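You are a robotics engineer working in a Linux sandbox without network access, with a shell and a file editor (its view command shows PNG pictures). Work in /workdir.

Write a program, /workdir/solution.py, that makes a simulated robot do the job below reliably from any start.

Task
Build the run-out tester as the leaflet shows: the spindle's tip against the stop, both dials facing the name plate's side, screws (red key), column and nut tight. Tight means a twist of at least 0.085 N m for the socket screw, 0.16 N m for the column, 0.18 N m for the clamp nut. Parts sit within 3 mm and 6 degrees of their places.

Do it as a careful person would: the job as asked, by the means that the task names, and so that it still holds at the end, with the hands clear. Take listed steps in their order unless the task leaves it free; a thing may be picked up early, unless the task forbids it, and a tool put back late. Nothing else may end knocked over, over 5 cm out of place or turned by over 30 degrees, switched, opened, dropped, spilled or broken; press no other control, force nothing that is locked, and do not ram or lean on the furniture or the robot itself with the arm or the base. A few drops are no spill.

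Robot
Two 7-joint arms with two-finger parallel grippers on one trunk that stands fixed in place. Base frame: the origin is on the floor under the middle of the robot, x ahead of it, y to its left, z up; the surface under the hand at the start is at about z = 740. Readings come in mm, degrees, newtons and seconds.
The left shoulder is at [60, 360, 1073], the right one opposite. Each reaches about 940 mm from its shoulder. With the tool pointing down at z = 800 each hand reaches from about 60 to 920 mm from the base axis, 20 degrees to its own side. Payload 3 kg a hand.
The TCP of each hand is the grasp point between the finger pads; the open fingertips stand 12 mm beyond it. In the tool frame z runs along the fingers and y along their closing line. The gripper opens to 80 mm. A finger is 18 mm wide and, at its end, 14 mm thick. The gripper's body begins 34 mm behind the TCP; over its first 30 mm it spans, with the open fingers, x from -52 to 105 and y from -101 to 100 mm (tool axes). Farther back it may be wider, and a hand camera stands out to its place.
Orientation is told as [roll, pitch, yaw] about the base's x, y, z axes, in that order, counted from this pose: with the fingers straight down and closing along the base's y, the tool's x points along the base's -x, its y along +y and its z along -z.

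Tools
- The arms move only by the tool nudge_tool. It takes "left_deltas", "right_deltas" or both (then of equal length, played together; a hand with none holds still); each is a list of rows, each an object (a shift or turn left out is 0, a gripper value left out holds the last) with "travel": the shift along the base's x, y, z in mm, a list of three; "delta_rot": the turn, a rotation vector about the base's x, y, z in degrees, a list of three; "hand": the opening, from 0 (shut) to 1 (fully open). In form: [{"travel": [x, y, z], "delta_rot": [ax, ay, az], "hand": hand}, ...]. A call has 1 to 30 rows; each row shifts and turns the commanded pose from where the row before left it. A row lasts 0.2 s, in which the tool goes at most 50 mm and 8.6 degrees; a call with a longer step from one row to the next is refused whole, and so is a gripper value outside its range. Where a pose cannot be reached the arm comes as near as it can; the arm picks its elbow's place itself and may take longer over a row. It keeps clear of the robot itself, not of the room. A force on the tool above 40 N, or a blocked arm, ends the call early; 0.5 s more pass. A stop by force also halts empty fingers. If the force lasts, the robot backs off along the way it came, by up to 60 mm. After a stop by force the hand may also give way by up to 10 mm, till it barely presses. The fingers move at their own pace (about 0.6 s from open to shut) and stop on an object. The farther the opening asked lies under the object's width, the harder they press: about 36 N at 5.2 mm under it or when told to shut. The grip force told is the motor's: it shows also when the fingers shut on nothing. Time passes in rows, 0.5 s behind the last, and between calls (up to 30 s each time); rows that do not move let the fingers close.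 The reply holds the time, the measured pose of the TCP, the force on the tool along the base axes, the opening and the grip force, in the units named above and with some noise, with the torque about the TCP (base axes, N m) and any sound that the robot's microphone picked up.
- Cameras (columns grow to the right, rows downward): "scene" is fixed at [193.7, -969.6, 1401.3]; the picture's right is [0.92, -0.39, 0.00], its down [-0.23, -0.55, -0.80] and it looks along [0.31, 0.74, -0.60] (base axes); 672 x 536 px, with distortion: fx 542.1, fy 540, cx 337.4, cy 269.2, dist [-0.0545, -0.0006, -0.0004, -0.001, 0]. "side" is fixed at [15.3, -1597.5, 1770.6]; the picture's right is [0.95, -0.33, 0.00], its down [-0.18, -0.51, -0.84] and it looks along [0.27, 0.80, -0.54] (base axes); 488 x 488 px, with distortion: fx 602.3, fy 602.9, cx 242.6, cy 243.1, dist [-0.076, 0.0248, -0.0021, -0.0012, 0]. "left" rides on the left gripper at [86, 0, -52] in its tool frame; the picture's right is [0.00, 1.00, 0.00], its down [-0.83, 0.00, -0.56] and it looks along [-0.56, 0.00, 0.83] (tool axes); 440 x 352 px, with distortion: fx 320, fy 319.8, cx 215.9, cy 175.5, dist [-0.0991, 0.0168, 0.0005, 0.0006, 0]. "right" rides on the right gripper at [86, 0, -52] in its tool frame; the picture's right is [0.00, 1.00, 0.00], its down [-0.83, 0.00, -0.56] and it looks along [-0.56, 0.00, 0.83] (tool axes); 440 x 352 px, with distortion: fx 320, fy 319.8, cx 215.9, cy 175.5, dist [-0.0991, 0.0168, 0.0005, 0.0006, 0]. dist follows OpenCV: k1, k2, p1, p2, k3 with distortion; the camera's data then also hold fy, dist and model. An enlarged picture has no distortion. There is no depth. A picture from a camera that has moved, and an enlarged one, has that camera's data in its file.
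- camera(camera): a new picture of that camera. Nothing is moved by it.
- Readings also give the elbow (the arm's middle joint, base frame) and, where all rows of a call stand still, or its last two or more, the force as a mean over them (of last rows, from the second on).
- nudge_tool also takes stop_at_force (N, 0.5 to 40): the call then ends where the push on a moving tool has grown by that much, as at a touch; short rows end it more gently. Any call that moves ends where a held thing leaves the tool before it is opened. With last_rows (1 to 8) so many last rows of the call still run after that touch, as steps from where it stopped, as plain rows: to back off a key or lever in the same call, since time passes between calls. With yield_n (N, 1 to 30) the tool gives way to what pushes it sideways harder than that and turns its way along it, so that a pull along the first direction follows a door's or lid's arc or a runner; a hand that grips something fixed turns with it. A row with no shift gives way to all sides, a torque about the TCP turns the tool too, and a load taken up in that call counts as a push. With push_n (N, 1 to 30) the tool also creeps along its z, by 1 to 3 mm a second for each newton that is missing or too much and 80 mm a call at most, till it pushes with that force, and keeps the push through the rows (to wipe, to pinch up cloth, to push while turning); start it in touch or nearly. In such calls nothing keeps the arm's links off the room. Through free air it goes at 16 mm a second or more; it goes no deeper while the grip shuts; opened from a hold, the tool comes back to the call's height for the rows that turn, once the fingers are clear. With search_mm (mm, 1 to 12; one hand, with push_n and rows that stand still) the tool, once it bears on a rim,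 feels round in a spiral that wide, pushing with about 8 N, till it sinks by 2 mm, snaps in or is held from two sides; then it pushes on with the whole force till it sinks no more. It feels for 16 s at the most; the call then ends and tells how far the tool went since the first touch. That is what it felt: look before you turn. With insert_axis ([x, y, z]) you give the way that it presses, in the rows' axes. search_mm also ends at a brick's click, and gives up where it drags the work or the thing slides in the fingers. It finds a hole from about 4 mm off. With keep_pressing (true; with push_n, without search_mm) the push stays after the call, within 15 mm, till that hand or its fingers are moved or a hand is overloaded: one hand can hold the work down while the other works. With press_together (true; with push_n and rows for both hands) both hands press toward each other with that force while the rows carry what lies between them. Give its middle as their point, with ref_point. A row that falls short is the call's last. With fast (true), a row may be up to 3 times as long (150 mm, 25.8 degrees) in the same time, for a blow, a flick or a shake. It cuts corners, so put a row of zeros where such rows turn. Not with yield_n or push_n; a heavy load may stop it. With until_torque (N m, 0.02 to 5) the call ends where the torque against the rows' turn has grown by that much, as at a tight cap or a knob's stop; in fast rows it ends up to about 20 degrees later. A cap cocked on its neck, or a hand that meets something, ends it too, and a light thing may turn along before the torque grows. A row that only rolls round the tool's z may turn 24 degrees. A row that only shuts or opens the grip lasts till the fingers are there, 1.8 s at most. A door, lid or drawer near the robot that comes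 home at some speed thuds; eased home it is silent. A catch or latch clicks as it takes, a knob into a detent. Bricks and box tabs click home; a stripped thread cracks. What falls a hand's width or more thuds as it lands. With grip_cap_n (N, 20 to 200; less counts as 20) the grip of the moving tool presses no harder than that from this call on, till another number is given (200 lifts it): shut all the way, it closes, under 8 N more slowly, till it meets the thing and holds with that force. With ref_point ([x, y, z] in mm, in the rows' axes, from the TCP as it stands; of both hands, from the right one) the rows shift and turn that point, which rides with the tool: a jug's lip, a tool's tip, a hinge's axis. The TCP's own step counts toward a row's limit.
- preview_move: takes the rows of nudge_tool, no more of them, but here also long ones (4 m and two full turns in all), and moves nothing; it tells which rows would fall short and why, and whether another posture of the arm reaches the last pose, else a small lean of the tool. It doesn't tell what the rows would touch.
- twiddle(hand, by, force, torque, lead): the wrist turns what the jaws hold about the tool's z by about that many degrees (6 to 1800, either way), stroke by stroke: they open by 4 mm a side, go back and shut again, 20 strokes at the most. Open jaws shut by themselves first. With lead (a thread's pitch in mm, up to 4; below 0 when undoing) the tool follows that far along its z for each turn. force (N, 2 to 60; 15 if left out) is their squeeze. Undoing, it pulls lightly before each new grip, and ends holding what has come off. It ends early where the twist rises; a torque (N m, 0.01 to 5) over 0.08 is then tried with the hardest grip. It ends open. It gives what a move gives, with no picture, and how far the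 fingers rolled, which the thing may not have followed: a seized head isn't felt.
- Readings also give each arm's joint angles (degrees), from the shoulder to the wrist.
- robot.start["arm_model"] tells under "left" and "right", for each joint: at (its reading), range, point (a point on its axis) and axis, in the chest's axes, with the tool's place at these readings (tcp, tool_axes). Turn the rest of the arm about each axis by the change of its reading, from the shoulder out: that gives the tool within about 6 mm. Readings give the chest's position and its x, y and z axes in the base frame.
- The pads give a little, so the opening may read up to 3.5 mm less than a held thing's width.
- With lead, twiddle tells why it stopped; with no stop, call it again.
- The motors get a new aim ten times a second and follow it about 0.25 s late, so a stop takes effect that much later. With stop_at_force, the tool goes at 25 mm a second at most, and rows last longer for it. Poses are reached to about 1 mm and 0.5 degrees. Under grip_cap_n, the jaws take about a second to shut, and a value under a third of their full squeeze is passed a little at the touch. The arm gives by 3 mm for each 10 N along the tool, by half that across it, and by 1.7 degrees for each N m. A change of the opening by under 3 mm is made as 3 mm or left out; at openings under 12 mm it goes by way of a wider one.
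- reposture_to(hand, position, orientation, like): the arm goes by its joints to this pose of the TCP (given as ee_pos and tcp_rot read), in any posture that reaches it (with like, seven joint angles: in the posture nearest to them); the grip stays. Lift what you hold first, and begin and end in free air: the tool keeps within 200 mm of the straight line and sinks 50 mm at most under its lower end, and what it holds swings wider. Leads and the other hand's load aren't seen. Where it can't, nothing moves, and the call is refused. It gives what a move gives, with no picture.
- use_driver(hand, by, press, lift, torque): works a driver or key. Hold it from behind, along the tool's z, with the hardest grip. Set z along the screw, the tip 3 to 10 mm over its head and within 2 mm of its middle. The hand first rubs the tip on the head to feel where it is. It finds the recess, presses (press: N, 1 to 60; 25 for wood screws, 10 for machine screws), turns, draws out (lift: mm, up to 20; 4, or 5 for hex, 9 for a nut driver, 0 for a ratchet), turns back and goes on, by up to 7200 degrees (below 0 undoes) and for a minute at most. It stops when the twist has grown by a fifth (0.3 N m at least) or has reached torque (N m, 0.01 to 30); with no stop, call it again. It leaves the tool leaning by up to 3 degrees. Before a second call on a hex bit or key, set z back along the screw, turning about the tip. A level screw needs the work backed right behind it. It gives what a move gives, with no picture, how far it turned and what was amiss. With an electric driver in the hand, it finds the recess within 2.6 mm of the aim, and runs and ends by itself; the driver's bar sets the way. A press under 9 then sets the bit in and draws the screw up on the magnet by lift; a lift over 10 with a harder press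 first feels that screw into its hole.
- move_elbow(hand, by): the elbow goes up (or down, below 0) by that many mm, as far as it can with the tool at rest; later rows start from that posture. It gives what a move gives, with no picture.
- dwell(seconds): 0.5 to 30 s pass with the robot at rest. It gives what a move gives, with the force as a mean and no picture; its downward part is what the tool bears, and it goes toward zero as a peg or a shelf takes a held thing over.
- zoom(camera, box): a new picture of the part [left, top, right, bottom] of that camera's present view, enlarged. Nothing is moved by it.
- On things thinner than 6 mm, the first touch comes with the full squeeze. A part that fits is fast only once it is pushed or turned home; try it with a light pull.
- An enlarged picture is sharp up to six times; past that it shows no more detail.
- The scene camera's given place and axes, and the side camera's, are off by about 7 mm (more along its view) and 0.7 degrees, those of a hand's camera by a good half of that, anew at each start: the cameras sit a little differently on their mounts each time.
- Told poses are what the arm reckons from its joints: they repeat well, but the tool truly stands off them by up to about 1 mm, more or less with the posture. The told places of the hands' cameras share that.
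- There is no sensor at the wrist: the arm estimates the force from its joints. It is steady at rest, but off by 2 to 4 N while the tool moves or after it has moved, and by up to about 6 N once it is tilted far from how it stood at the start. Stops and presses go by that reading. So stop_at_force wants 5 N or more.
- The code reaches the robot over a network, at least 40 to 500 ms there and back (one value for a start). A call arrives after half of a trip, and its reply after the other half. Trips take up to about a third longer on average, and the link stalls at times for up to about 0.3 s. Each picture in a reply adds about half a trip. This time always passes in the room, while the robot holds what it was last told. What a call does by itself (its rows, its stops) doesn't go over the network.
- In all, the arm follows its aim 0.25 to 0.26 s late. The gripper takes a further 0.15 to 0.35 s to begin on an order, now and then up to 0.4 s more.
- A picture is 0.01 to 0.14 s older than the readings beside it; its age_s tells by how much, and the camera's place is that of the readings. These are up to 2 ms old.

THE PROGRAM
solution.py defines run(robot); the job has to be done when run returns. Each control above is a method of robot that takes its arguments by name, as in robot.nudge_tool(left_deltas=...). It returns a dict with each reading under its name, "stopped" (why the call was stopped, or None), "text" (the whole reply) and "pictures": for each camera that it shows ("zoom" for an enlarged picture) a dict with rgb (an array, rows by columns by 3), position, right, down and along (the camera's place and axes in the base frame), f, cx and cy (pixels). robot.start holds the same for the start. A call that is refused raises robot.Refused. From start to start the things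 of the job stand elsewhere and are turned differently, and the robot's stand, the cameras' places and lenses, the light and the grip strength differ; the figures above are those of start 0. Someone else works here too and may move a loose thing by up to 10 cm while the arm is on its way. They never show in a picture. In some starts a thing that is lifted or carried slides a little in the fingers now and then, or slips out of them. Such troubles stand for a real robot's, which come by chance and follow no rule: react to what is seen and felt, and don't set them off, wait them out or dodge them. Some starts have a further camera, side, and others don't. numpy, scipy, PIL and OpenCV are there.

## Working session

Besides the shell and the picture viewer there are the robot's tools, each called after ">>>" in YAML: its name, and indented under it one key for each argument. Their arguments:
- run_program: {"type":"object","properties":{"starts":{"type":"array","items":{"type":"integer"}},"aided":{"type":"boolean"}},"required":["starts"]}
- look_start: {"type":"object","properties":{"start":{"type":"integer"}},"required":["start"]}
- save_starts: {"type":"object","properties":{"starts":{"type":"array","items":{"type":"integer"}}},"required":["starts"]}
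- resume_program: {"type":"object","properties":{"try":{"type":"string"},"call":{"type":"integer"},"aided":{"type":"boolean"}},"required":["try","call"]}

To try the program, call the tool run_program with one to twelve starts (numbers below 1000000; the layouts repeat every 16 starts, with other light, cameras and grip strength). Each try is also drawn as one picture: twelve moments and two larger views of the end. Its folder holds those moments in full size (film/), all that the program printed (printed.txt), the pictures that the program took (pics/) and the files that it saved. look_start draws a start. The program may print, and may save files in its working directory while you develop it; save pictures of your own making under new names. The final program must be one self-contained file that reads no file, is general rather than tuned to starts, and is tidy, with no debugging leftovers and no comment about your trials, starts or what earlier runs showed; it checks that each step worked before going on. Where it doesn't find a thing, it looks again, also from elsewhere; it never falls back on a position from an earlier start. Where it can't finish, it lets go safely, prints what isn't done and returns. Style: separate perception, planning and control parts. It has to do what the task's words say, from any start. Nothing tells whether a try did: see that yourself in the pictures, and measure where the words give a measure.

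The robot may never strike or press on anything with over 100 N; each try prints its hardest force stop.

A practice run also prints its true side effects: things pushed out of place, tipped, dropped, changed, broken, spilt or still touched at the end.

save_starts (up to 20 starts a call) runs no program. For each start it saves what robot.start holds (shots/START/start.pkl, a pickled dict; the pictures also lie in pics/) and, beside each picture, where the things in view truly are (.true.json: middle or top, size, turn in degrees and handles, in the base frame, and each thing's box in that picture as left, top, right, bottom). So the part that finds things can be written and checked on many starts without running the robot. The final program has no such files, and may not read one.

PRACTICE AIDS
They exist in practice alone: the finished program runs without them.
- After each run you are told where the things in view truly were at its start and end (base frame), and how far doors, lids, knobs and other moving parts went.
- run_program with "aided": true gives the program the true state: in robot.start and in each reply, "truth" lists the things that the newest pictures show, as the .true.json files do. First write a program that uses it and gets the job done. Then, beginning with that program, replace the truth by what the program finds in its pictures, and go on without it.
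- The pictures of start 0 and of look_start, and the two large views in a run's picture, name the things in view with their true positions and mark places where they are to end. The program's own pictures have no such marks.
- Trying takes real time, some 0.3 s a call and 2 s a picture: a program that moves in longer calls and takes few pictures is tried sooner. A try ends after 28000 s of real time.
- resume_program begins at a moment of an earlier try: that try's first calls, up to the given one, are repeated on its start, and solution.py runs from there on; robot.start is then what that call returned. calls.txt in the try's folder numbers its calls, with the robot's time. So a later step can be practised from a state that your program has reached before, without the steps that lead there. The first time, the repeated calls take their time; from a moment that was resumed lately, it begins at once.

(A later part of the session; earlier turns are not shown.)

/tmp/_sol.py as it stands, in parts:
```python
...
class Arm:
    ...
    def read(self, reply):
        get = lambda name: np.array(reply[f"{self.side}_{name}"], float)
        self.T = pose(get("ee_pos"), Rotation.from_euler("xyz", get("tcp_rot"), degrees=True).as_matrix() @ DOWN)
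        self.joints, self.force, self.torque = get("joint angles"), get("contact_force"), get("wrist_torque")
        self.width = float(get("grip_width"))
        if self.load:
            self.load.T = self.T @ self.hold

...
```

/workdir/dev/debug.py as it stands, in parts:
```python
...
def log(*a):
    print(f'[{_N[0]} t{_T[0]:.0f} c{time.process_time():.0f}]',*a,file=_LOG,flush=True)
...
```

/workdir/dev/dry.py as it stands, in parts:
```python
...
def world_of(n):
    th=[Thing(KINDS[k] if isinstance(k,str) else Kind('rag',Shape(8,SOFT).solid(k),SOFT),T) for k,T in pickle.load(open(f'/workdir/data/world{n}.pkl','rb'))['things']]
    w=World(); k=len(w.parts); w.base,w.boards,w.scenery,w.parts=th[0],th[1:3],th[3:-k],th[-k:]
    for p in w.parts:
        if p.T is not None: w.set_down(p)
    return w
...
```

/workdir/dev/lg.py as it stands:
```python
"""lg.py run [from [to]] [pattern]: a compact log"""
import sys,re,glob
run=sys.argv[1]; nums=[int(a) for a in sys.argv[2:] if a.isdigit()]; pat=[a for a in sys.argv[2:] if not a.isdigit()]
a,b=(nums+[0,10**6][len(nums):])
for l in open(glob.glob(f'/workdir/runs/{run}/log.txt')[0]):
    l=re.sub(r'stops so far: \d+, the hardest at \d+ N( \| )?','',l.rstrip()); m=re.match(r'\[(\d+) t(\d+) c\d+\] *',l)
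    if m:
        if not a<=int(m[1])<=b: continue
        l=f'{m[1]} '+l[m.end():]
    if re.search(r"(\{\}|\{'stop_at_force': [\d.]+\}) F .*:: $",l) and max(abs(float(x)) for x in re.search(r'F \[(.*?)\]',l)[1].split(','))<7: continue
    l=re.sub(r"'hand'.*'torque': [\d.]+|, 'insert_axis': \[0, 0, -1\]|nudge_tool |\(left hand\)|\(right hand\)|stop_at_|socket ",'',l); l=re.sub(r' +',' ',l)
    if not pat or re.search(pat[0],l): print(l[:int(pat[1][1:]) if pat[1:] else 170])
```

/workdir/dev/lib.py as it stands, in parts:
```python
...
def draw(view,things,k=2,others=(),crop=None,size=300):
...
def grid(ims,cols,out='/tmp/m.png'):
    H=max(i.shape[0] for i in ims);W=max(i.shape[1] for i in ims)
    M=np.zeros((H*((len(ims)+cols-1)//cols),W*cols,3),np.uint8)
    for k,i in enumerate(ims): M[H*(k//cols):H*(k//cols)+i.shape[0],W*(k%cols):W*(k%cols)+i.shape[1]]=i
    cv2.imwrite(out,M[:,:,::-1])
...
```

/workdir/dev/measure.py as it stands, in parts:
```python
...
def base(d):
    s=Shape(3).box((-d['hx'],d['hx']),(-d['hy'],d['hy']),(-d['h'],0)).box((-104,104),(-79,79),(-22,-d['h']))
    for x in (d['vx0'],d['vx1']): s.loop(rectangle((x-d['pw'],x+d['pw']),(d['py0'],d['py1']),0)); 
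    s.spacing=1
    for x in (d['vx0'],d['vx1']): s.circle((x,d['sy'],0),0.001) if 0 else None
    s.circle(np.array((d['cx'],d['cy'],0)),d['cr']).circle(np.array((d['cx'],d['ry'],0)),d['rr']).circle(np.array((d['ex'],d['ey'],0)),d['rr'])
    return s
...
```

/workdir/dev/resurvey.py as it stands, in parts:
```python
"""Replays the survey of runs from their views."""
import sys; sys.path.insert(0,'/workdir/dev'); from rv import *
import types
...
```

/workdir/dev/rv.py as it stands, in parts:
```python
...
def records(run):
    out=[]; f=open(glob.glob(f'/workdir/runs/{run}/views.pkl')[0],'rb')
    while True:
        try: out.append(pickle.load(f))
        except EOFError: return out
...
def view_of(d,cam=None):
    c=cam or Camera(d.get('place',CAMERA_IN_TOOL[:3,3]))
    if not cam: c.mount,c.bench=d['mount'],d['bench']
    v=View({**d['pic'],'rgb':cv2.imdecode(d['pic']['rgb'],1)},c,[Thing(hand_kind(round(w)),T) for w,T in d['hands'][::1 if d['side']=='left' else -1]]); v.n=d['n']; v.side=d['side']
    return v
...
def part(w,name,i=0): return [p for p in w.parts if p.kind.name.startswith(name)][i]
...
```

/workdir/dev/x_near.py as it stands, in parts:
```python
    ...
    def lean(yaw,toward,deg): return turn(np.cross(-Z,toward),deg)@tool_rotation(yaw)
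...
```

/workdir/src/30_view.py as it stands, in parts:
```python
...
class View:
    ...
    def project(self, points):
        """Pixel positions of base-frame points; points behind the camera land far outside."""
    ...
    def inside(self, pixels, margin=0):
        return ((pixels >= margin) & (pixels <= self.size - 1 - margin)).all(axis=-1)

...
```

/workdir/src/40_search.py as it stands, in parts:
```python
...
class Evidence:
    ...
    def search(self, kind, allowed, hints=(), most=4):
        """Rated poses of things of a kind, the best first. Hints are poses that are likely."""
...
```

```bash
cd /workdir && python dev/lg.py 038_start84 315 508 . x150 | grep -v "refit\|confirm .* False\|offset\|shows .* True\|nudge" | cut -c1-140 | head -150
```

```text
315 height 1.35 0.60
315 ===== finish screw 24min
322 in_hand 0.50 [0.8, -0.2, 0.9] [ 0.1 0.1 -0.2]
323 0.199 [ 0.11 -0.14 -0.08] 57 tip [ 3.1 0.6 107.3]
325 0.163 [ 0.16 -0.09 -1.2 ] 54 tip [ 5. 0.2 107.3]
325 found [495.7 27.3 777.9] [ 0.5 -0. -0.8]
327 l 11 {'force': 6.0} F [1.1, 0.4, 2.3] Tz 0.26 w 14.2 z 886.2 yaw -121 :: stopped in row 8 : FORCE;
327 felt [ 5.2 0.2 107. ] [1.1 0.4 2.3]
329 0.193 [ 0.05 -0.02 0.54] 57 tip [ 2.9 0.4 107. ]
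331 l 3 {} F [-1.4, 2.3, 8.2] Tz 0.19 w 14.2 z 885.9 yaw 57 :: 
331 enter False (0, 0) z778.2 q7 95.7 [-0.1 -0.2 0.6] F [-1.4 2.3 8.2]
333 0.195 [-0.02 0.01 -0.45] 57 tip [ 3.4 0.7 107. ]
335 l 3 {} F [-0.5, 0.9, 11.0] Tz 0.09 w 14.2 z 886.0 yaw 57 :: 
335 enter False (0, 0) z778.0 q7 95.7 [0.4 0.1 0.9] F [-0.5 0.9 11. ]
337 0.190 [-0.01 0. 0.2 ] 57 tip [ 2.8 0.8 107. ]
339 l 3 {} F [0.2, 0.6, 8.9] Tz 0.04 w 14.2 z 885.9 yaw 57 :: 
339 enter False (0, 0) z778.1 q7 95.7 [ 0.4 -0.1 0.7] F [0.2 0.6 8.9]
341 0.194 [ 0.2 -0.06 0.03] 57 tip [ 2.5 0.4 107.1]
343 l 3 {} F [-1.2, 2.1, 10.9] Tz 0.17 w 14.2 z 886.0 yaw 57 :: 
343 enter False (0.8, 0) z778.1 q7 94.7 [0.3 0.6 0.8] F [-1.2 2.1 10.9]
345 0.194 [ 0.14 -0.03 0.15] 57 tip [ 2.8 0.4 107. ]
347 enter True (-0.8, 0) z778.2 q7 95.3 [-0.3 -1.4 -2.7] F [-1.2 -1.2 1. ]
349 key_stroke False [ -8. 24. 45. 126. -27. 40. -180.] Tz [np.float64(0.28), np.float64(0.33), np.float64(0.3), np.float64(0.26)] w 14.2 z 
351 0.185 [ 0.15 -0.1 -0.01] 6 tip [ 3.5 0.5 107. ]
353 l 3 {} F [-0.8, 2.4, 8.9] Tz 0.25 w 14.2 z 885.3 yaw 6 :: 
353 enter False (0, 0) z777.4 q7 47.9 [ 0.5 -0.2 0.8] F [-0.8 2.4 8.9]
355 0.181 [-0.1 0.04 0.06] 3 tip [ 4. 1. 107.]
357 l 3 {} F [-2.1, -0.3, 8.3] Tz 0.29 w 14.2 z 885.2 yaw 63 :: 
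357 enter False (0, 0) z777.4 q7 103.3 [-0.2 -0.1 0.7] F [-2.1 -0.3 8.3]
359 0.187 [-0.06 0.02 -0.52] 3 tip [ 4.4 0.9 107. ]
361 l 3 {} F [-0.6, -0.3, 10.3] Tz 0.23 w 14.2 z 884.9 yaw 63 :: 
361 enter False (0, 0) z777.2 q7 103.5 [ 0.1 -0.5 0.7] F [-0.6 -0.3 10.3]
363 0.186 [ 0.11 -0.03 -0.07] 6 tip [ 4.1 0.9 107. ]
365 l 3 {} F [0.4, 0.6, 11.3] Tz 0.09 w 14.2 z 885.0 yaw 66 :: 
365 enter False (0.8, 0) z777.1 q7 106.2 [-0.1 0.5 0.8] F [ 0.4 0.6 11.3]
367 0.193 [ 0.08 -0.02 0.32] 3 tip [ 4.9 0.8 107. ]
369 l 3 {} F [-0.1, 2.6, 11.2] Tz 0.29 w 14.2 z 885.0 yaw 63 :: 
369 enter False (-0.8, 0) z777.3 q7 104.6 [-0.2 -0.7 0.6] F [-0.1 2.6 11.2]
370 ! finish the key does not turn the screw
374 ===== finish screw 27min
379 in_hand 0.54 [-0.2, 0.1, 0.8] [0.1 0.5 0.1]
380 0.160 [-0.12 0.04 0.41] 30 tip [ 5.5 0.7 107.7]
382 0.182 [-0.11 0.09 -1.92] 3 tip [ 6.3 0.8 107.6]
382 found [495.5 27. 778.1] [-0.5 -0.3 -0.6]
384 l 11 {'force': 6.0} F [1.1, 0.8, 2.0] Tz 0.27 w 14.2 z 885.0 yaw 49 :: stopped in row 10 : FORCE;
384 felt [ 7.4 0.8 105.5] [1.1 0.8 2. ]
386 0.186 [ 0.06 -0.02 -0.13] 3 tip [ 4.9 0.8 105.7]
388 l 3 {} F [-0.1, 2.3, 10.1] Tz 0.09 w 14.2 z 885.1 yaw 64 :: 
388 enter False (0, 0) z778.0 q7 96.2 [ 0.6 -0.5 1.4] F [-0.1 2.3 10.1]
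390 0.188 [ 0.07 -0.02 -0.34] 3 tip [ 4.5 0.7 105.7]
392 l 3 {} F [0.0, 1.3, 11.4] Tz 0.18 w 14.2 z 885.0 yaw 63 :: 
392 enter False (0, 0) z777.8 q7 96.0 [ 0.8 -0.8 1.4] F [ 0. 1.3 11.4]
394 0.194 [ 0.03 -0.01 0.25] 6 tip [ 4.7 0.9 105.7]
396 l 3 {} F [-1.6, 2.0, 11.4] Tz 0.23 w 14.2 z 884.9 yaw 66 :: 
396 enter False (0, 0) z778.0 q7 99.1 [ 0.1 -0.3 1.2] F [-1.6 2. 11.4]
398 0.182 [ 0.06 -0.02 -0.14] 6 tip [ 5.3 0.9 105.6]
400 l 3 {} F [0.9, -0.7, 9.4] Tz 0.22 w 14.2 z 885.0 yaw 66 :: 
400 enter False (0.8, 0) z777.9 q7 99.3 [0.8 0.2 1.4] F [ 0.9 -0.7 9.4]
402 0.193 [-0.06 0.02 0.15] 3 tip [ 6.4 1.2 105.6]
404 l 3 {} F [0.1, 2.2, 9.5] Tz 0.14 w 14.2 z 885.0 yaw 63 :: 
404 enter False (-0.8, 0) z778.0 q7 96.9 [-0.2 -1.4 1.3] F [0.1 2.2 9.5]
405 ! finish the key does not turn the screw
411 in_hand 0.53 [-0.6, -0.2, 1.3] [ 0.3 -0.6 0.1]
414 l 28 {'force': 8.0} F [0.8, 1.2, 1.7] Tz 0.22 w 14.2 z 907.2 yaw -86 :: stopped in row 3 : FORCE;
415 l 3 {'push_n': 12, 'search_mm': 4} F [1.2, 1.9, 0.9] Tz 0.0 w 14.2 z 857.3 yaw -86 :: the left tool went since the first touch: [1.0, 3.
415 lowered [1.4 2.9 0.5] [0.7 0.2 0. ] F [1.2 1.9 0.9]
422 ===== finish screw 29min
427 confirm key True 1.18 None [394.6, 268.9, 806.0] z[-0.0, -0.0, 1.0] yaw-86
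427 plan key 1.4 l w15 o27 lean0 c1.4 G[0.0, 0.0, 108.0] | l w15 o27 lean0 c0.0 G[0.0, 0.0, 108.0]
431 sight 1.11 [-0.6 -0.1 0.2] 0.7
434 gripped w 14.2 missed [ 0.3 -0.2 0.1] F [1.1 0.2 0.7]
436 in_hand 0.68 [0.8, 0.0, 0.4] [-0.1 -0.7 0. ]
442 in_hand 0.63 [0.5, -0.1, -0.2] [-0.1 -0.2 -0. ]
443 0.203 [-0.01 -0.03 -0.4 ] 3 tip [ 0.3 0.3 107.9]
445 0.176 [-0. -0.09 -3.14] 3 tip [ -0.2 0.2 107.9]
445 found [495.8 26.7 777.5] [ 0.6 -0.2 -1.8]
447 l 11 {'force': 6.0} F [-0.1, 0.3, 4.3] Tz 0.2 w 14.2 z 885.5 yaw 179 :: stopped in row 8 : FORCE;
447 felt [ 0.4 0.2 106.8] [-0.1 0.3 4.3]
449 0.189 [-0.2 0.1 0.5] 3 tip [ 0.4 0.5 106.8]
451 enter True (0, 0) z777.7 q7 97.3 [ 0.2 0.4 -2.8] F [0.2 0.1 2.2]
453 key_stroke False [ 0. 20. 36. 128. -20. 36. -182.] Tz [np.float64(0.26), np.float64(0.3), np.float64(0.34), np.float64(0.34)] w 14.2 z 7
455 0.180 [-0.04 0.02 0.39] 9 tip [ 0.5 0. 106.8]
457 enter True (0, 0) z777.1 q7 47.4 [ 0.5 0.2 -2. ] F [0.3 0.8 2.5]
459 key_stroke False [ -7. 22. 44. 128. -26. 37. -181.] Tz [np.float64(0.32), np.float64(0.28), np.float64(0.31), np.float64(0.32)] w 14.2 z
461 0.188 [-0.18 0.11 0.22] 6 tip [ 0.8 0. 106.8]
463 enter True (0, 0) z776.6 q7 46.5 [ 0.4 0.7 -2.9] F [0.7 1.6 1.7]
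465 key_stroke False [ -13. 25. 50. 127. -31. 39. -176.] Tz [np.float64(0.28), np.float64(0.39), np.float64(0.19), np.float64(0.14)] w 14.2 
467 0.194 [-0.19 0.14 0.32] 6 tip [ 1. -0.1 106.8]
469 enter True (0, 0) z776.2 q7 48.0 [ 0.3 0.4 -2.6] F [1.3 1.2 2.3]
471 key_stroke False [ -16. 28. 53. 127. -35. 40. -174.] Tz [np.float64(0.22), np.float64(0.16), np.float64(0.32), np.float64(0.31)] w 14.2 
473 0.185 [-0.2 0.16 -0.34] 6 tip [ 0.9 0. 106.8]
475 enter True (0, 0) z775.4 q7 48.5 [ 0.5 0.7 -3. ] F [ 0.7 -0.9 2.8]
478 key_stroke False [ 8. 20. 29. 126. -16. 38. -20.] Tz [np.float64(-0.05), np.float64(0.2), np.float64(0.13), np.float64(0.15)] w 14.2 z 7
480 0.187 [-0.18 0.09 0.29] 51 tip [ 0.6 0.4 106.8]
482 l 3 {} F [-0.4, 1.2, 9.0] Tz 0.14 w 14.2 z 882.1 yaw 51 :: 
482 enter True (0, 0) z775.3 q7 90.7 [-0. -0.6 -0. ] F [-0.4 1.2 9. ]
485 key_stroke False [ 3. 21. 34. 126. -20. 39. -30.] Tz [np.float64(0.14), np.float64(0.26), np.float64(0.36), np.float64(0.29)] w 14.2 z 7
487 0.192 [-0.1 0.05 -0.02] 39 tip [ 1. 0.3 106.8]
489 enter True (0, 0) z775.0 q7 81.3 [-0.1 0.3 -3.1] F [1.1 0.4 2.2]
491 key_stroke False [ -24. 35. 62. 126. -46. 45. -167.] Tz [np.float64(0.32), np.float64(0.22), np.float64(0.26), np.float64(0.2)] w 14.2 z
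493 0.203 [-0.12 0.13 -0.17] 6 tip [ 0.7 0.5 106.8]
495 l 4 {} F [0.5, 3.2, 7.3] Tz 0.32 w 14.2 z 880.0 yaw 6 :: 
495 enter True (0, 0) z774.2 q7 51.7 [ 0.2 0.3 -1. ] F [0.5 3.2 7.3]
497 key_stroke False [ -27. 38. 65. 126. -50. 47. -164.] Tz [np.float64(0.24), np.float64(0.32), np.float64(0.11), np.float64(0.08)] w 14.2 
499 0.184 [-0.02 0.02 -0.47] 9 tip [ 0.3 0.1 106.8]
501 enter True (0, 0) z773.4 q7 55.1 [ 0.5 0.3 -2.5] F [2.6 2. 1. ]
505 key_stroke True [ 1. 22. 36. 126. -20. 39. 4.] Tz [np.float64(-0.01), np.float64(0.22), np.float64(0.46), np.float64(0.28)] w 14.2 z 770
508 height 1.22 0.49
508 ===== stow_key 35min
```

```bash
cd /workdir && python - <<'E'
import re,glob,numpy as np
for f in sorted(glob.glob('runs/03[678]*/log.txt')):
    tip=None; out=[]
    for l in open(f):
        m=re.search(r'\] socket .*tip \[ *([-\d.]+) +([-\d.]+) +([-\d.]+)',l)
        if m: tip=[float(x) for x in m.groups()]
        m=re.search(r'\] enter (True|False)',l)
        if m: out.append(f"{tip[0]:.1f}"+('' if m[1]=='True' else '!'))
        if '===== finish socket' in l: out.append('|')
    print(f[5:16],' '.join(out))
E
```

```text
Traceback (most recent call last):
  File "<stdin>", line 8, in <module>
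TypeError: 'NoneType' object is not subscriptable
```

```bash
cd /workdir && grep -n "=====\|  ! \(finish\|put\|stow\)" runs/038_start86/log.txt | cut -c1-130 | head -50; grep -n "=====\|  ! \(finish\|put\|stow\)" runs/038_start91/log.txt | cut -c1-130 | head -60
```

```text
1:[0 t0 c1] ===== survey  0min
10:[37 t55 c54] ===== put vee block 3min
18:[53 t110 c55]   ! put the left arm did not arrive (stopped (left hand): the held thing left the tool; the commanded pose is now
19:[53 t110 c55] ===== put vee block 5min
26:[68 t134 c56]   ! put the vee block has slipped out
27:[68 t134 c56] ===== put vee block 5min
41:[100 t177 c61] ===== put vee block 8min
53:[131 t219 c64] ===== put socket screw 10min
76:[201 t316 c80] ===== put socket screw 13min
92:[245 t372 c90] ===== finish socket screw 15min
136:[331 t501 c94] ===== finish socket screw 21min
164:[370 t549 c95]   ! finish the key does not turn the screw
167:[374 t555 c95] ===== finish socket screw 23min
214:[454 t665 c97] ===== stow_key  28min
220:[467 t680 c98] ===== put guide rod 29min
234:[495 t719 c100] ===== put end stop 30min
245:[522 t747 c101] ===== put spindle 31min
256:[549 t771 c103] ===== finish spindle 32min
259:[559 t789 c103] ===== put column 32min
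270:[576 t818 c114]   ! put the right arm did not arrive
271:[576 t818 c114] ===== put column 33min
364:[891 t1342 c217]   ! put the column was not found
371:[900 t1348 c218] ===== put column 48min
454:[1193 t1852 c303]   ! put the column was not found
455:[1193 t1852 c303] ===== put column 62min
535:[1495 t2366 c391]   ! put the column was not found
547:[1510 t2378 c393] ===== put spindle 76min
1:[0 t0 c1] ===== survey  0min
10:[37 t64 c44] ===== put vee block 3min
27:[85 t169 c49] ===== put vee block 6min
42:[118 t231 c50] ===== put socket screw 9min
81:[163 t298 c60] ===== put socket screw 11min
149:[230 t396 c75] ===== finish socket screw 14min
268:[333 t569 c79]   ! finish the key has slipped out
273:[337 t575 c79] ===== finish socket screw 22min
365:[426 t713 c92] ===== finish socket screw 28min
441:[494 t821 c94] ===== stow_key  33min
538:[591 t970 c112] ===== put guide rod 49min
569:[620 t1010 c114] ===== put end stop 50min
598:[647 t1042 c115] ===== put spindle 51min
626:[674 t1072 c117] ===== finish spindle 52min
638:[685 t1094 c118] ===== put column 53min
683:[730 t1160 c125] ===== finish column 55min
719:[764 t1212 c126]   ! finish the column did not get tight
723:[767 t1214 c126] ===== finish column 57min
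758:[800 t1261 c127]   ! finish the column did not get tight
772:[813 t1274 c128] ===== finish column 59min
823:[863 t1351 c129] ===== put sleeve 62min
870:[908 t1440 c150] ===== put gauge arm 65min
900:[936 t1479 c152] ===== put washer 67min
933:[966 t1526 c154] ===== put clamp nut 69min
962:[994 t1565 c156] ===== finish clamp nut 70min
1086:[1118 t1834 c160] ===== put dial 86min
1126:[1158 t1897 c170]   ! put the dial was missed
1127:[1158 t1897 c170] ===== put dial 96min
1174:[1204 t1965 c177] ===== put dial 99min
1187:[1217 t1987 c182]   ! put the dial was missed
1188:[1217 t1987 c182] ===== put dial 103min
1202:[1231 t2013 c187]   ! put the dial was missed
1209:[1237 t2017 c187] ===== put dial 106min
1223:[1251 t2045 c192]   ! put the dial was missed
1224:[1251 t2045 c192] ===== put dial 109min
1237:[1264 t2071 c196]   ! put the dial was missed
1244:[1270 t2075 c197] ===== put dial 113min
1297:[1320 t2154 c203] ===== inspect  119min
```

```bash
cd /workdir && python - <<'E'
import re,glob,numpy as np
for f in sorted(glob.glob('runs/03[78]*/log.txt')):
    tip=[0]; out=[]
    for l in open(f):
        m=re.search(r'\] socket .*tip \[ *([-\d.]+) +([-\d.]+) +([-\d.]+)',l)
        if m: tip=[float(x) for x in m.groups()]
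        m=re.search(r'\] enter (True|False)',l)
        if m: out.append(f"{tip[0]:.1f}"+('' if m[1]=='True' else '!'))
        if '===== finish socket' in l: out.append('|')
    print(f[5:16],' '.join(out))
E
python dev/lg.py 038_start86 331 400 . x150 | grep -v "refit\|confirm .* False\|offset\|shows .* True\|nudge" | cut -c1-130 | head -50
```

```text
037_start74 
037_start75 
038_start83 | 0.3 -0.3 -0.2 -0.3 -0.7 -1.2 -1.7 | -2.3 -2.2 -2.4 -2.8 -2.8 -3.0 -3.2
038_start84 | 0.0 0.5 0.5 1.1 1.5 1.7 2.1 2.1 | 2.9! 3.4! 2.8! 2.5! 2.8 3.5! 4.0! 4.4! 4.1! 4.9! | 4.9! 4.5! 4.7! 5.3! 6.4! | 0.4 0.5 0.8 1.0 0.9 0.6 1.0 0.7 0.3
038_start85 | -0.3 -0.4 -0.5 -0.4 -0.4 -1.1 -1.6 -2.0 | -1.9 -2.6 -3.1 -3.8 -4.8 -5.2 -5.6 -6.1
038_start86 | 0.4 0.6 0.6 1.0 1.2 1.0 1.7 1.3 1.4 | 0.7 3.8! 5.3! 8.4! 7.4! 5.1! | -0.4 -0.0 -0.0 0.2 2.1! 1.7! 2.1! 2.5! 1.4 1.3 2.8
038_start90 | 1.4 0.6 0.2 0.4! 0.2! -1.0 -1.3 -1.4 -1.7 -1.7 | 2.7 2.9 2.9 3.2 3.0 3.0 3.2
038_start91 | 0.8 0.4 -0.3 1.3! 1.4! 3.8! 3.2 3.7 5.8 7.5 9.7 11.7 14.4 | -0.4 -0.3 0.3 1.0 1.8 | 0.5 0.5 0.7 1.5 2.0 5.0! 3.6 4.2
038_start93 
331 height 1.49 0.49
331 ===== finish screw 21min
337 in_hand 0.63 [-0.2, -0.1, 1.0] [ 0.2 -0.7 -0.1]
338 0.180 [-0.11 -0.22 0.2 ] 48 tip [ 0.2 0.1 106.9]
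340 0.199 [-0.12 -0.11 -2.46] 48 tip [ 0.6 0.6 106.9]
340 found [518.3 42.4 777.9] [-0.7 0. -1.3]
342 l 11 {'force': 6.0} F [1.2, 1.1, 0.9] Tz 0.21 w 14.2 z 885.5 yaw -45 :: stopped in row 8 : FORCE;
342 felt [ 0.8 0.6 106.4] [1.2 1.1 0.9]
344 move_elbow l 0 {'hand': 'left', 'by': 150} F [0.6, 0.5, -0.4] Tz 0.18 w 14.2 z 902.1 yaw 78 :: left hand out of reach, approac
345 0.183 [ 0.05 -0.02 0.72] 48 tip [ 0.7 0.5 106.4]
347 enter True (0, 0) z778.3 q7 71.2 [ 0.1 0.6 -2.8] F [0.6 0.6 2.3]
349 key_stroke False [ 19. 18. 15. 127. -9. 35. -181.] Tz [np.float64(0.19), np.float64(0.18), np.float64(0.06), np.float64(0.09)]
351 0.171 [-0.09 0.03 -0.15] 18 tip [ 3.8 0.2 106.3]
353 l 4 {} F [-3.1, 0.4, 15.4] Tz 0.13 w 14.2 z 888.1 yaw 18 ::
353 enter False (0, 0) z777.5 q7 47.1 [ 1.1 -0.7 4.2] F [-3.1 0.4 15.4]
355 0.115 [-0.03 0.01 0.39] 21 tip [ 5.3 0.6 106.3]
357 l 3 {} F [0.6, -0.6, 10.1] Tz 0.1 w 14.2 z 887.5 yaw 81 ::
357 enter False (0, 0) z777.7 q7 107.3 [ 1.1 -1. 3.5] F [ 0.6 -0.6 10.1]
359 0.120 [-0.01 0. 0.19] 18 tip [ 8.4 0.5 106.1]
360 l 2 {} F [-0.8, 1.4, 7.1] Tz 0.08 w 14.2 z 890.9 yaw 78 ::
361 l 4 {} F [-2.3, 0.5, 24.5] Tz 0.03 w 14.2 z 890.9 yaw 78 ::
361 enter False (0, 0) z777.8 q7 106.9 [ 2.2 -2.4 6.7] F [-2.3 0.5 24.5]
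363 0.142 [-0.06 0.01 0.14] 15 tip [ 7.4 1.8 106.1]
365 l 6 {} F [-2.6, -0.3, 27.6] Tz 0.05 w 14.5 z 889.2 yaw 75 ::
365 enter False (0.8, 0) z777.8 q7 103.5 [ 2.7 -3.5 5. ] F [-2.6 -0.3 27.6]
367 0.189 [-0.11 0.03 0.08] 18 tip [ 5.1 2.8 106.3]
369 l 4 {} F [-0.8, 3.2, 22.4] Tz 0.14 w 14.2 z 889.1 yaw 78 ::
369 enter False (-0.8, 0) z777.9 q7 106.1 [ 1.1 -2.3 4.8] F [-0.8 3.2 22.4]
370 ! finish the key does not turn the screw
374 ===== finish screw 23min
379 in_hand 0.50 [-3.7, 0.1, 12.8] [ 1.5 -1.8 0. ]
385 in_hand 0.65 [-0.0, -0.1, -0.2] [ 0. -0.2 0.1]
386 0.183 [-0.1 -0.2 -0.95] 12 tip [ -2. -0.1 119. ]
388 0.196 [-0.05 -0.04 -2.92] 18 tip [ -1.2 0.2 119. ]
388 found [518. 42.6 777.3] [-0.5 0. -2.1]
390 l 11 {'force': 6.0} F [1.0, -0.2, -0.2] Tz 0.29 w 13.9 z 895.5 yaw -45 :: stopped in row 10 : FORCE;
390 felt [ -0.1 0.2 117. ] [ 1. -0.2 -0.2]
392 move_elbow l 0 {'hand': 'left', 'by': 150} F [-0.3, -0.6, -0.7] Tz 0.26 w 13.9 z 912.6 yaw 78 :: left hand out of reach, appro
393 0.179 [-0.04 0.01 0.61] 18 tip [ -0.4 0.2 117. ]
395 enter True (0, 0) z777.6 q7 102.7 [ 0.4 -0.2 -2.7] F [-0.5 0.7 2.2]
397 key_stroke False [ 21. 17. 13. 125. -7. 38. -184.] Tz [np.float64(0.13), np.float64(0.31), np.float64(0.12), np.float64(0.07)]
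399 0.173 [ 0.33 -0.11 0.28] 18 tip [ -0. -0.1 117. ]
```

```bash
cd /workdir && python dev/lg.py 038_start86 891 1520 "nudge|reposture|heard|shows|refit base|find_again|alarm|^[0-9]+ [lr] " x170 | head -70
```

```text
894 refit base 0.54 [-0.3 -0.1 0.1] [ 0.03 0.09 -0.03]
894 shows guide rod True 0.61
897 refit base 0.53 [ 0. -0.1 0.5] [-0.16 -0.02 0.07]
897 shows end stop True 0.72
900 refit base 0.62 [0.1 0.4 0.3] [ 0.03 -0. -0.02]
900 shows spindle True 0.46
907 refit base 0.46 [0. 0. 0.] [0. 0. 0.]
928 refit base 0.38 [0. 0. 0.] [0. 0. 0.]
949 refit base 0.57 [0. 0. 0.] [0. 0. 0.]
983 refit base 0.50 [0. 0. 0.] [0. 0. 0.]
1006 refit base 0.47 [0. 0. 0.] [0. 0. 0.]
1008 refit base 0.49 [0. 0. 0.] [0. 0. 0.]
1018 refit base 0.52 [0. 0. 0.] [0. 0. 0.]
1030 refit base 0.50 [0. 0. 0.] [0. 0. 0.]
1044 refit base 0.53 [0. 0. 0.] [0. 0. 0.]
1053 refit base 0.51 [0. 0. 0.] [0. 0. 0.]
1055 refit base 0.51 [0. 0. 0.] [0. 0. 0.]
1060 refit base 0.54 [0. 0. 0.] [0. 0. 0.]
1076 refit base 0.48 [0. 0. 0.] [0. 0. 0.]
1095 refit base 0.39 [0. 0. 0.] [0. 0. 0.]
1113 refit base 0.46 [0. 0. 0.] [0. 0. 0.]
1120 refit base 0.53 [0. 0. 0.] [0. 0. 0.]
1146 refit base 0.56 [0. 0. 0.] [0. 0. 0.]
1162 refit base 0.52 [0. 0. 0.] [0. 0. 0.]
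1164 refit base 0.48 [0. 0. 0.] [0. 0. 0.]
1169 refit base 0.51 [0. 0. 0.] [0. 0. 0.]
1221 refit base 0.38 [0. 0. 0.] [0. 0. 0.]
1237 refit base 0.59 [0. 0. 0.] [0. 0. 0.]
1281 refit base 0.52 [0. 0. 0.] [0. 0. 0.]
1302 refit base 0.43 [0. 0. 0.] [0. 0. 0.]
1327 refit base 0.51 [0. 0. 0.] [0. 0. 0.]
1342 refit base 0.55 [0. 0. 0.] [0. 0. 0.]
1352 refit base 0.56 [0. 0. 0.] [0. 0. 0.]
1354 refit base 0.53 [0. 0. 0.] [0. 0. 0.]
1368 refit base 0.48 [0. 0. 0.] [0. 0. 0.]
1392 refit base 0.41 [0. 0. 0.] [0. 0. 0.]
1410 refit base 0.47 [0. 0. 0.] [0. 0. 0.]
1412 refit base 0.43 [0. 0. 0.] [0. 0. 0.]
1427 refit base 0.56 [0. 0. 0.] [0. 0. 0.]
1448 refit base 0.45 [0. 0. 0.] [0. 0. 0.]
1464 refit base 0.52 [0. 0. 0.] [0. 0. 0.]
1471 refit base 0.51 [0. 0. 0.] [0. 0. 0.]
1498 refit base 0.47 [-0.4 1.1 -2. ] [-0.02 0.31 0.09]
1498 shows guide rod True 0.65
1501 refit base 0.46 [ 0.2 -1.7 1.5] [ 0.19 -0.3 -0.11]
1501 shows end stop True 0.70
1504 refit base 0.54 [-0.1 0.2 -0.2] [-0.03 0.06 -0.02]
1504 shows spindle False 0.29
1507 refit base 0.55 [ 0. 0. -0.1] [-0.04 0. 0.02]
1507 shows spindle False 0.25
1510 refit base 0.51 [ 0. -0.1 -0.1] [-0.03 -0.04 -0.01]
1510 shows spindle False 0.21
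1510 shows spindle False 0.21
1512 refit base 0.48 [0. 0. 0.] [0. 0. 0.]
```

```bash
cd /workdir && python - <<'E'
import sys; sys.path.insert(0,'/workdir/dev'); from rv import *
R=records('038_start86'); ims=[]
for d in R:
    if d['n'] in (558,900,928,1008,1055,1164,1237,1354,1412,1471,1504,1510,1519,1523) or d['n']>1510:
        w=world_of(d); v=view_of(d); sp=part(w,'spindle')
        if not v.inside(v.project(w.base.centre),0): continue
        im=draw(v,[sp] if sp.T is not None else [],1,[],crop=(w.base.centre+20*Z,110),size=330); cv2.putText(im,str(d['n']),(3,14),0,0.5,(255,255,0)); ims.append(im)
grid(ims[:15],5)
E
python dev/lg.py 038_start86 1510 1700 . x170 | head -30
```

```text
1510 refit base 0.51 [ 0. -0.1 -0.1] [-0.03 -0.04 -0.01]
1510 shows spindle False 0.21
1510 shows spindle False 0.21
1510 ===== put spindle 76min
1512 refit base 0.48 [0. 0. 0.] [0. 0. 0.]
1517 confirm spindle False 0.21 None [555.2, 16.8, 789.6] z[-1.0, -0.09, 0.0] yaw-80
1523 refit base 0.50 [0. 0. 0.] [0. 0. 0.]
1523 refit vee b 0.35 [0. 0. 0.] [0. 0. 0.]
1525 refit base 0.47 [0. 0. 0.] [0. 0. 0.]
1528 confirm spindle False 0.21 [720. -27. 758.] False
1530 refit base 0.50 [0. 0. 0.] [0. 0. 0.]
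1533 confirm spindle False 0.21 [732. 41. 758.] False
1536 refit base 0.52 [0. 0. 0.] [0. 0. 0.]
1536 refit gauge 0.47 [0. 0. 0.] [0. 0. 0.]
1539 confirm spindle False 0.21 [ 508. -201. 758.] False
1546 refit base 0.53 [0. 0. 0.] [0. 0. 0.]
1546 refit vee b 0.42 [0. 0. 0.] [0. 0. 0.]
1553 confirm spindle False 0.21 [300. 343. 758.] False
1555 refit vee b 0.47 [0. 0. 0.] [0. 0. 0.]
1558 confirm spindle False 0.21 [478. 207. 758.] False
1563 confirm spindle False 0.21 [404. 202. 758.] False
1569 refit vee b 0.44 [0. 0. 0.] [0. 0. 0.]
1576 confirm spindle False 0.21 [308. 374. 758.] False
1583 confirm spindle False 0.21 [301. 282. 758.] False
1589 refit base 0.48 [0. 0. 0.] [0. 0. 0.]
1589 refit vee b 0.44 [0. 0. 0.] [0. 0. 0.]
1594 confirm spindle False 0.21 [309. 160. 758.] False
1601 confirm spindle False 0.21 [304. 263. 758.] False
1606 confirm spindle False 0.21 [309. 51. 758.] False
1612 refit base 0.52 [0. 0. 0.] [0. 0. 0.]
```

View /tmp/m.png

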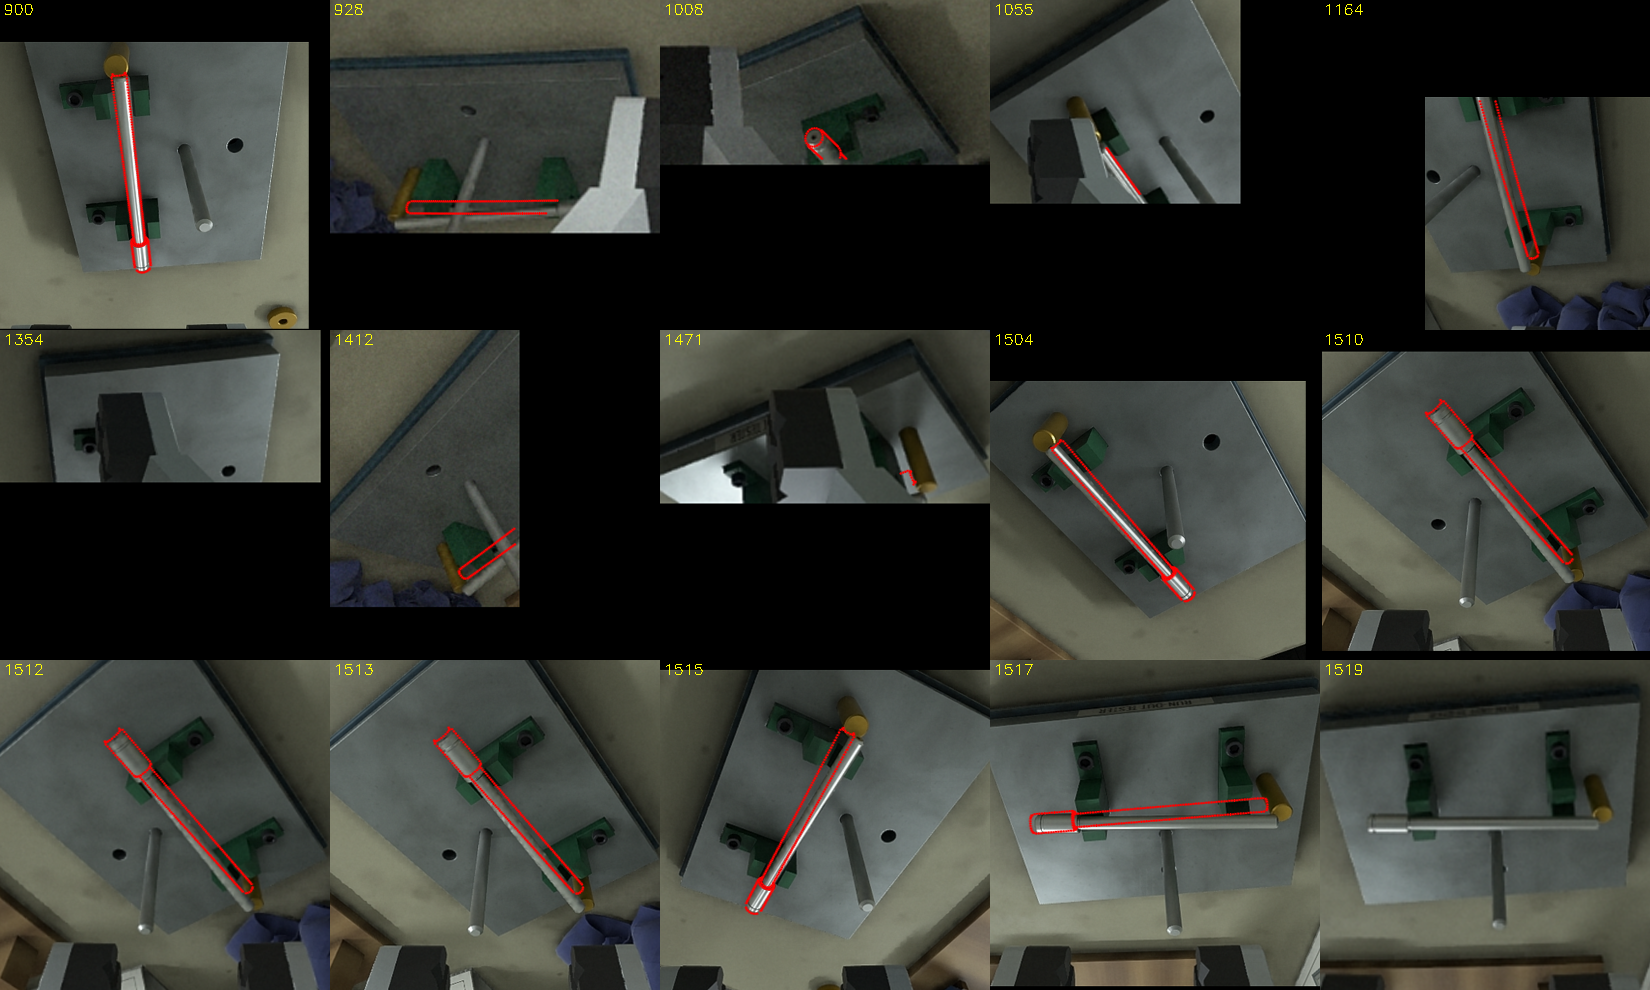

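```bash
cd /workdir && python dev/lg.py 038_start86 522 578 . x190 | head -50; python dev/rv.py 038_start86:543:560:spindle
```

```text
522 shows end stop True 0.68
522 ===== put spindle 31min
524 refit vee b 0.49 [0. 0. 0.] [0. 0. 0.]
527 confirm spindle True 1.02 None [627.1, 332.6, 769.6] z[0.13, -0.99, 0.02] yaw7
527 plan spindle 1.2 l w12 o24 lean1 c0.0 G[3.0, 0.0, 127.0] | l w12 o24 lean0 c0.0 G[3.0, 0.0, 127.0]
531 sight 0.92 [ 0.3 -0.4 0.4] 0.4
534 gripped w 10.7 missed [-0.1 -0.4 0.1] F [ 0. -0.3 0.1]
536 in_hand 0.51 [-3.6, -0.0, -0.5] [ 0. -7.8 0. ]
542 in_hand 0.47 [-0.6, -0.1, 0.1] [ 0.2 -2.5 -1.1]
542 refit base 0.59 [ 0.3 -0.5 0.6] [0.02 0.08 0.09]
545 lowered [0.5 0.2 0.5] [-0.1 -0.1 -0.1] F [-0.2 2.2 1.6]
549 shows spindle True 0.46
549 ===== finish spindle 32min
549 pusher ('left', '[476.6, 9.6, 799.6] z[-0.0, 0.0, -1.0] yaw-175')
553 refit base 0.48 [ 0.4 0.2 -0.6] [ 0.05 -0.1 -0.04]
559 ===== put column 32min
562 refit gauge 0.44 [0. 0. 0.] [0. 0. 0.]
565 confirm column True 1.07 None [562.5, -434.6, 761.6] z[-0.54, -0.83, -0.08] yaw154
565 plan column 8.1 r w18 o30 lean16 c0.7 G[10.0, 0.0, 48.0] | l w18 o30 lean0 c0.0 G[0.0, 0.0, 74.0] | HO lean52 [420. -90. 860.]
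569 sight 1.14 [-0.7 -0.3 -0.6] 0.4
572 r 1 {} F [0.7, -0.6, 7.4] Tz -0.34 w 16.5 z 773.0 yaw 57 ::
572 gripped w 16.5 missed [0.3 0.1 3. ] F [ 0.7 -0.6 7.4]
574 in_hand 0.23 [0.0, -0.0, -0.0] [0. 0. 0.]
576 r 3 {} F [1.2, 0.1, -2.2] Tz -0.41 w 0.0 z 857.4 yaw 57 :: stopped in row 2 : the held thing left the tool;
576 ! follow the right arm did not arrive
576 ! travel the right arm did not arrive
576 ! put the right arm did not arrive
576 ===== put column 33min
578 refit gauge 0.40 [ 1.9 -1. 0.4] [-0.08 0.01 0.72]
```

View /tmp/m.png

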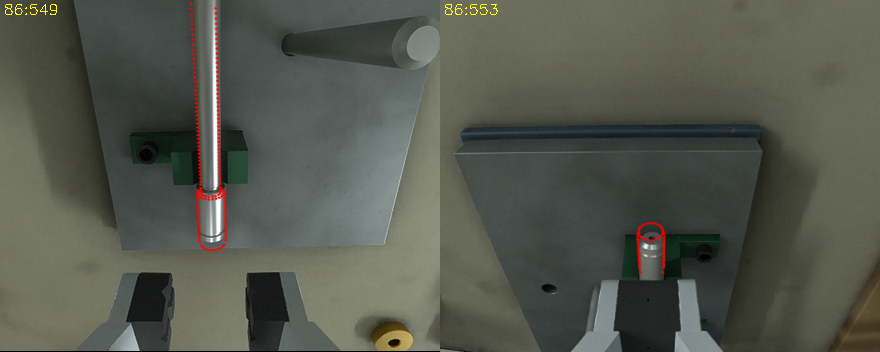

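```bash
cd /workdir && for f in runs/03[0128]_*/log.txt; do r=$(basename $(dirname $f)); python - "$f" <<'E'
import sys,re
L=open(sys.argv[1]).read().split('\n'); on=False; out=[]
for l in L:
    if '=====' in l: on='spindle' in l
    if on:
        m=re.search(r'plan spindle ([\d.]+) (\w) w(\d+) o\d+ lean(\d+) c[\d.]+ G(\[.*?\]) \| (\w) w\d+ o\d+ lean(\d+) c[\d.]+ G(\[.*?\])',l)
        if m: out.append(f'c{m[1]} lean{m[7]} {m[8]}')
        m=re.search(r'in_hand ([\d.]+) (\[.*?\]) (\[.*\])',l)
        if m: out.append(f"ih{m[3].replace(' ','|').split('|')}".replace("'",'').replace(', ,',',').replace(' ',''))
        m=re.search(r'shows spindle (\w+ [\d.]+)',l)
        if m: out.append(m[1])
        if 'finish spindle' in l and '=====' in l: out.append('PUSH')
        if 'FORCE' in l and 'PUSH' in out: out.append('stop')
    m=re.search(r'slid_by (.*)',l)
    if m: out.append('slid '+m[1])
if out: print(sys.argv[1][5:16],' '.join(out)[:230])
E
done; grep -n "def spindle_shape\|SPINDLE =\|STOP =" -A3 src/20_models.py | head -20
```

```text
032_start70 c1.2 lean0 [3.0, 0.0, 127.0] ih[[-0.,-5.,,0.1]] ih[[,0.,,5.5,-0.3]] ih[[0.,0.3,0.1]] True 0.51 PUSH
032_start72 c1.4 lean0 [3.0, 0.0, 127.0] ih[[-0.,,4.2,0.,]] ih[[,0.,,0.5,-0.,]] True 0.69 PUSH slid -0.75
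032_start74 c1.2 lean0 [3.0, 0.0, 127.0] c1.2 lean0 [3.0, 0.0, 127.0] ih[[-0.,,1.,-0.2]] ih[[,0.,-0.5,0.1]] True 0.66 PUSH
038_start83 c1.9 lean30 [3.0, 0.0, 76.0] ih[[,0.,,1.6,-0.,]] ih[[,0.,-0.,0.]] True 0.48 PUSH
038_start84 c1.2 lean0 [3.0, 0.0, 127.0] ih[[-0.,,1.4,-0.2]] ih[[,0.,-0.4,0.2]] True 0.59 PUSH slid 0.2
038_start85 c1.2 lean0 [3.0, 0.0, 127.0] ih[[,0.,,0.7,-0.2]] ih[[0.,0.5,0.1]] True 0.41 PUSH
038_start86 c1.2 lean0 [3.0, 0.0, 127.0] ih[[,0.,-7.8,0.,]] ih[[,0.2,-2.5,-1.1]] True 0.46 PUSH
038_start90 c1.2 lean0 [3.0, 0.0, 127.0] ih[[,0.,,0.4,-0.1]] ih[[-0.,,0.1,0.,]] True 0.52 PUSH slid 0.05
038_start91 c1.2 lean0 [3.0, 0.0, 127.0] ih[[,0.,,0.2,-0.1]] ih[[-0.,,0.5,0.1]] True 0.46 PUSH slid -1.04
132:STOP = Kind("end stop", Shape(1.2, GOLD).turned((4, 0, 14, 1, 0), (6, 14, 52, 0, 0.8)), GOLD, round=True)
133:SPINDLE = Kind("spindle", Shape(1.5, LIGHT).turned((4, 0, 114, 1, 0), (5.9, 114, 140, 0.5, 1)), LIGHT, round=True)
134-COLUMN = Kind("column", Shape(1.5, LIGHT).turned((4.8, -12.5, 0, 1, 0), (14.3, 0, 12, 0.7, 0.7), (9, 12, 73, 0, 1),
135-                                                 (3.8, 73, 94, 0, 1)), LIGHT, round=True)
136-SLEEVE = Kind("sleeve", ring_shape(DARK, 9.4, (14, 0, 50, 0.6, 0.6)), DARK, round=True, flip=X)
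```

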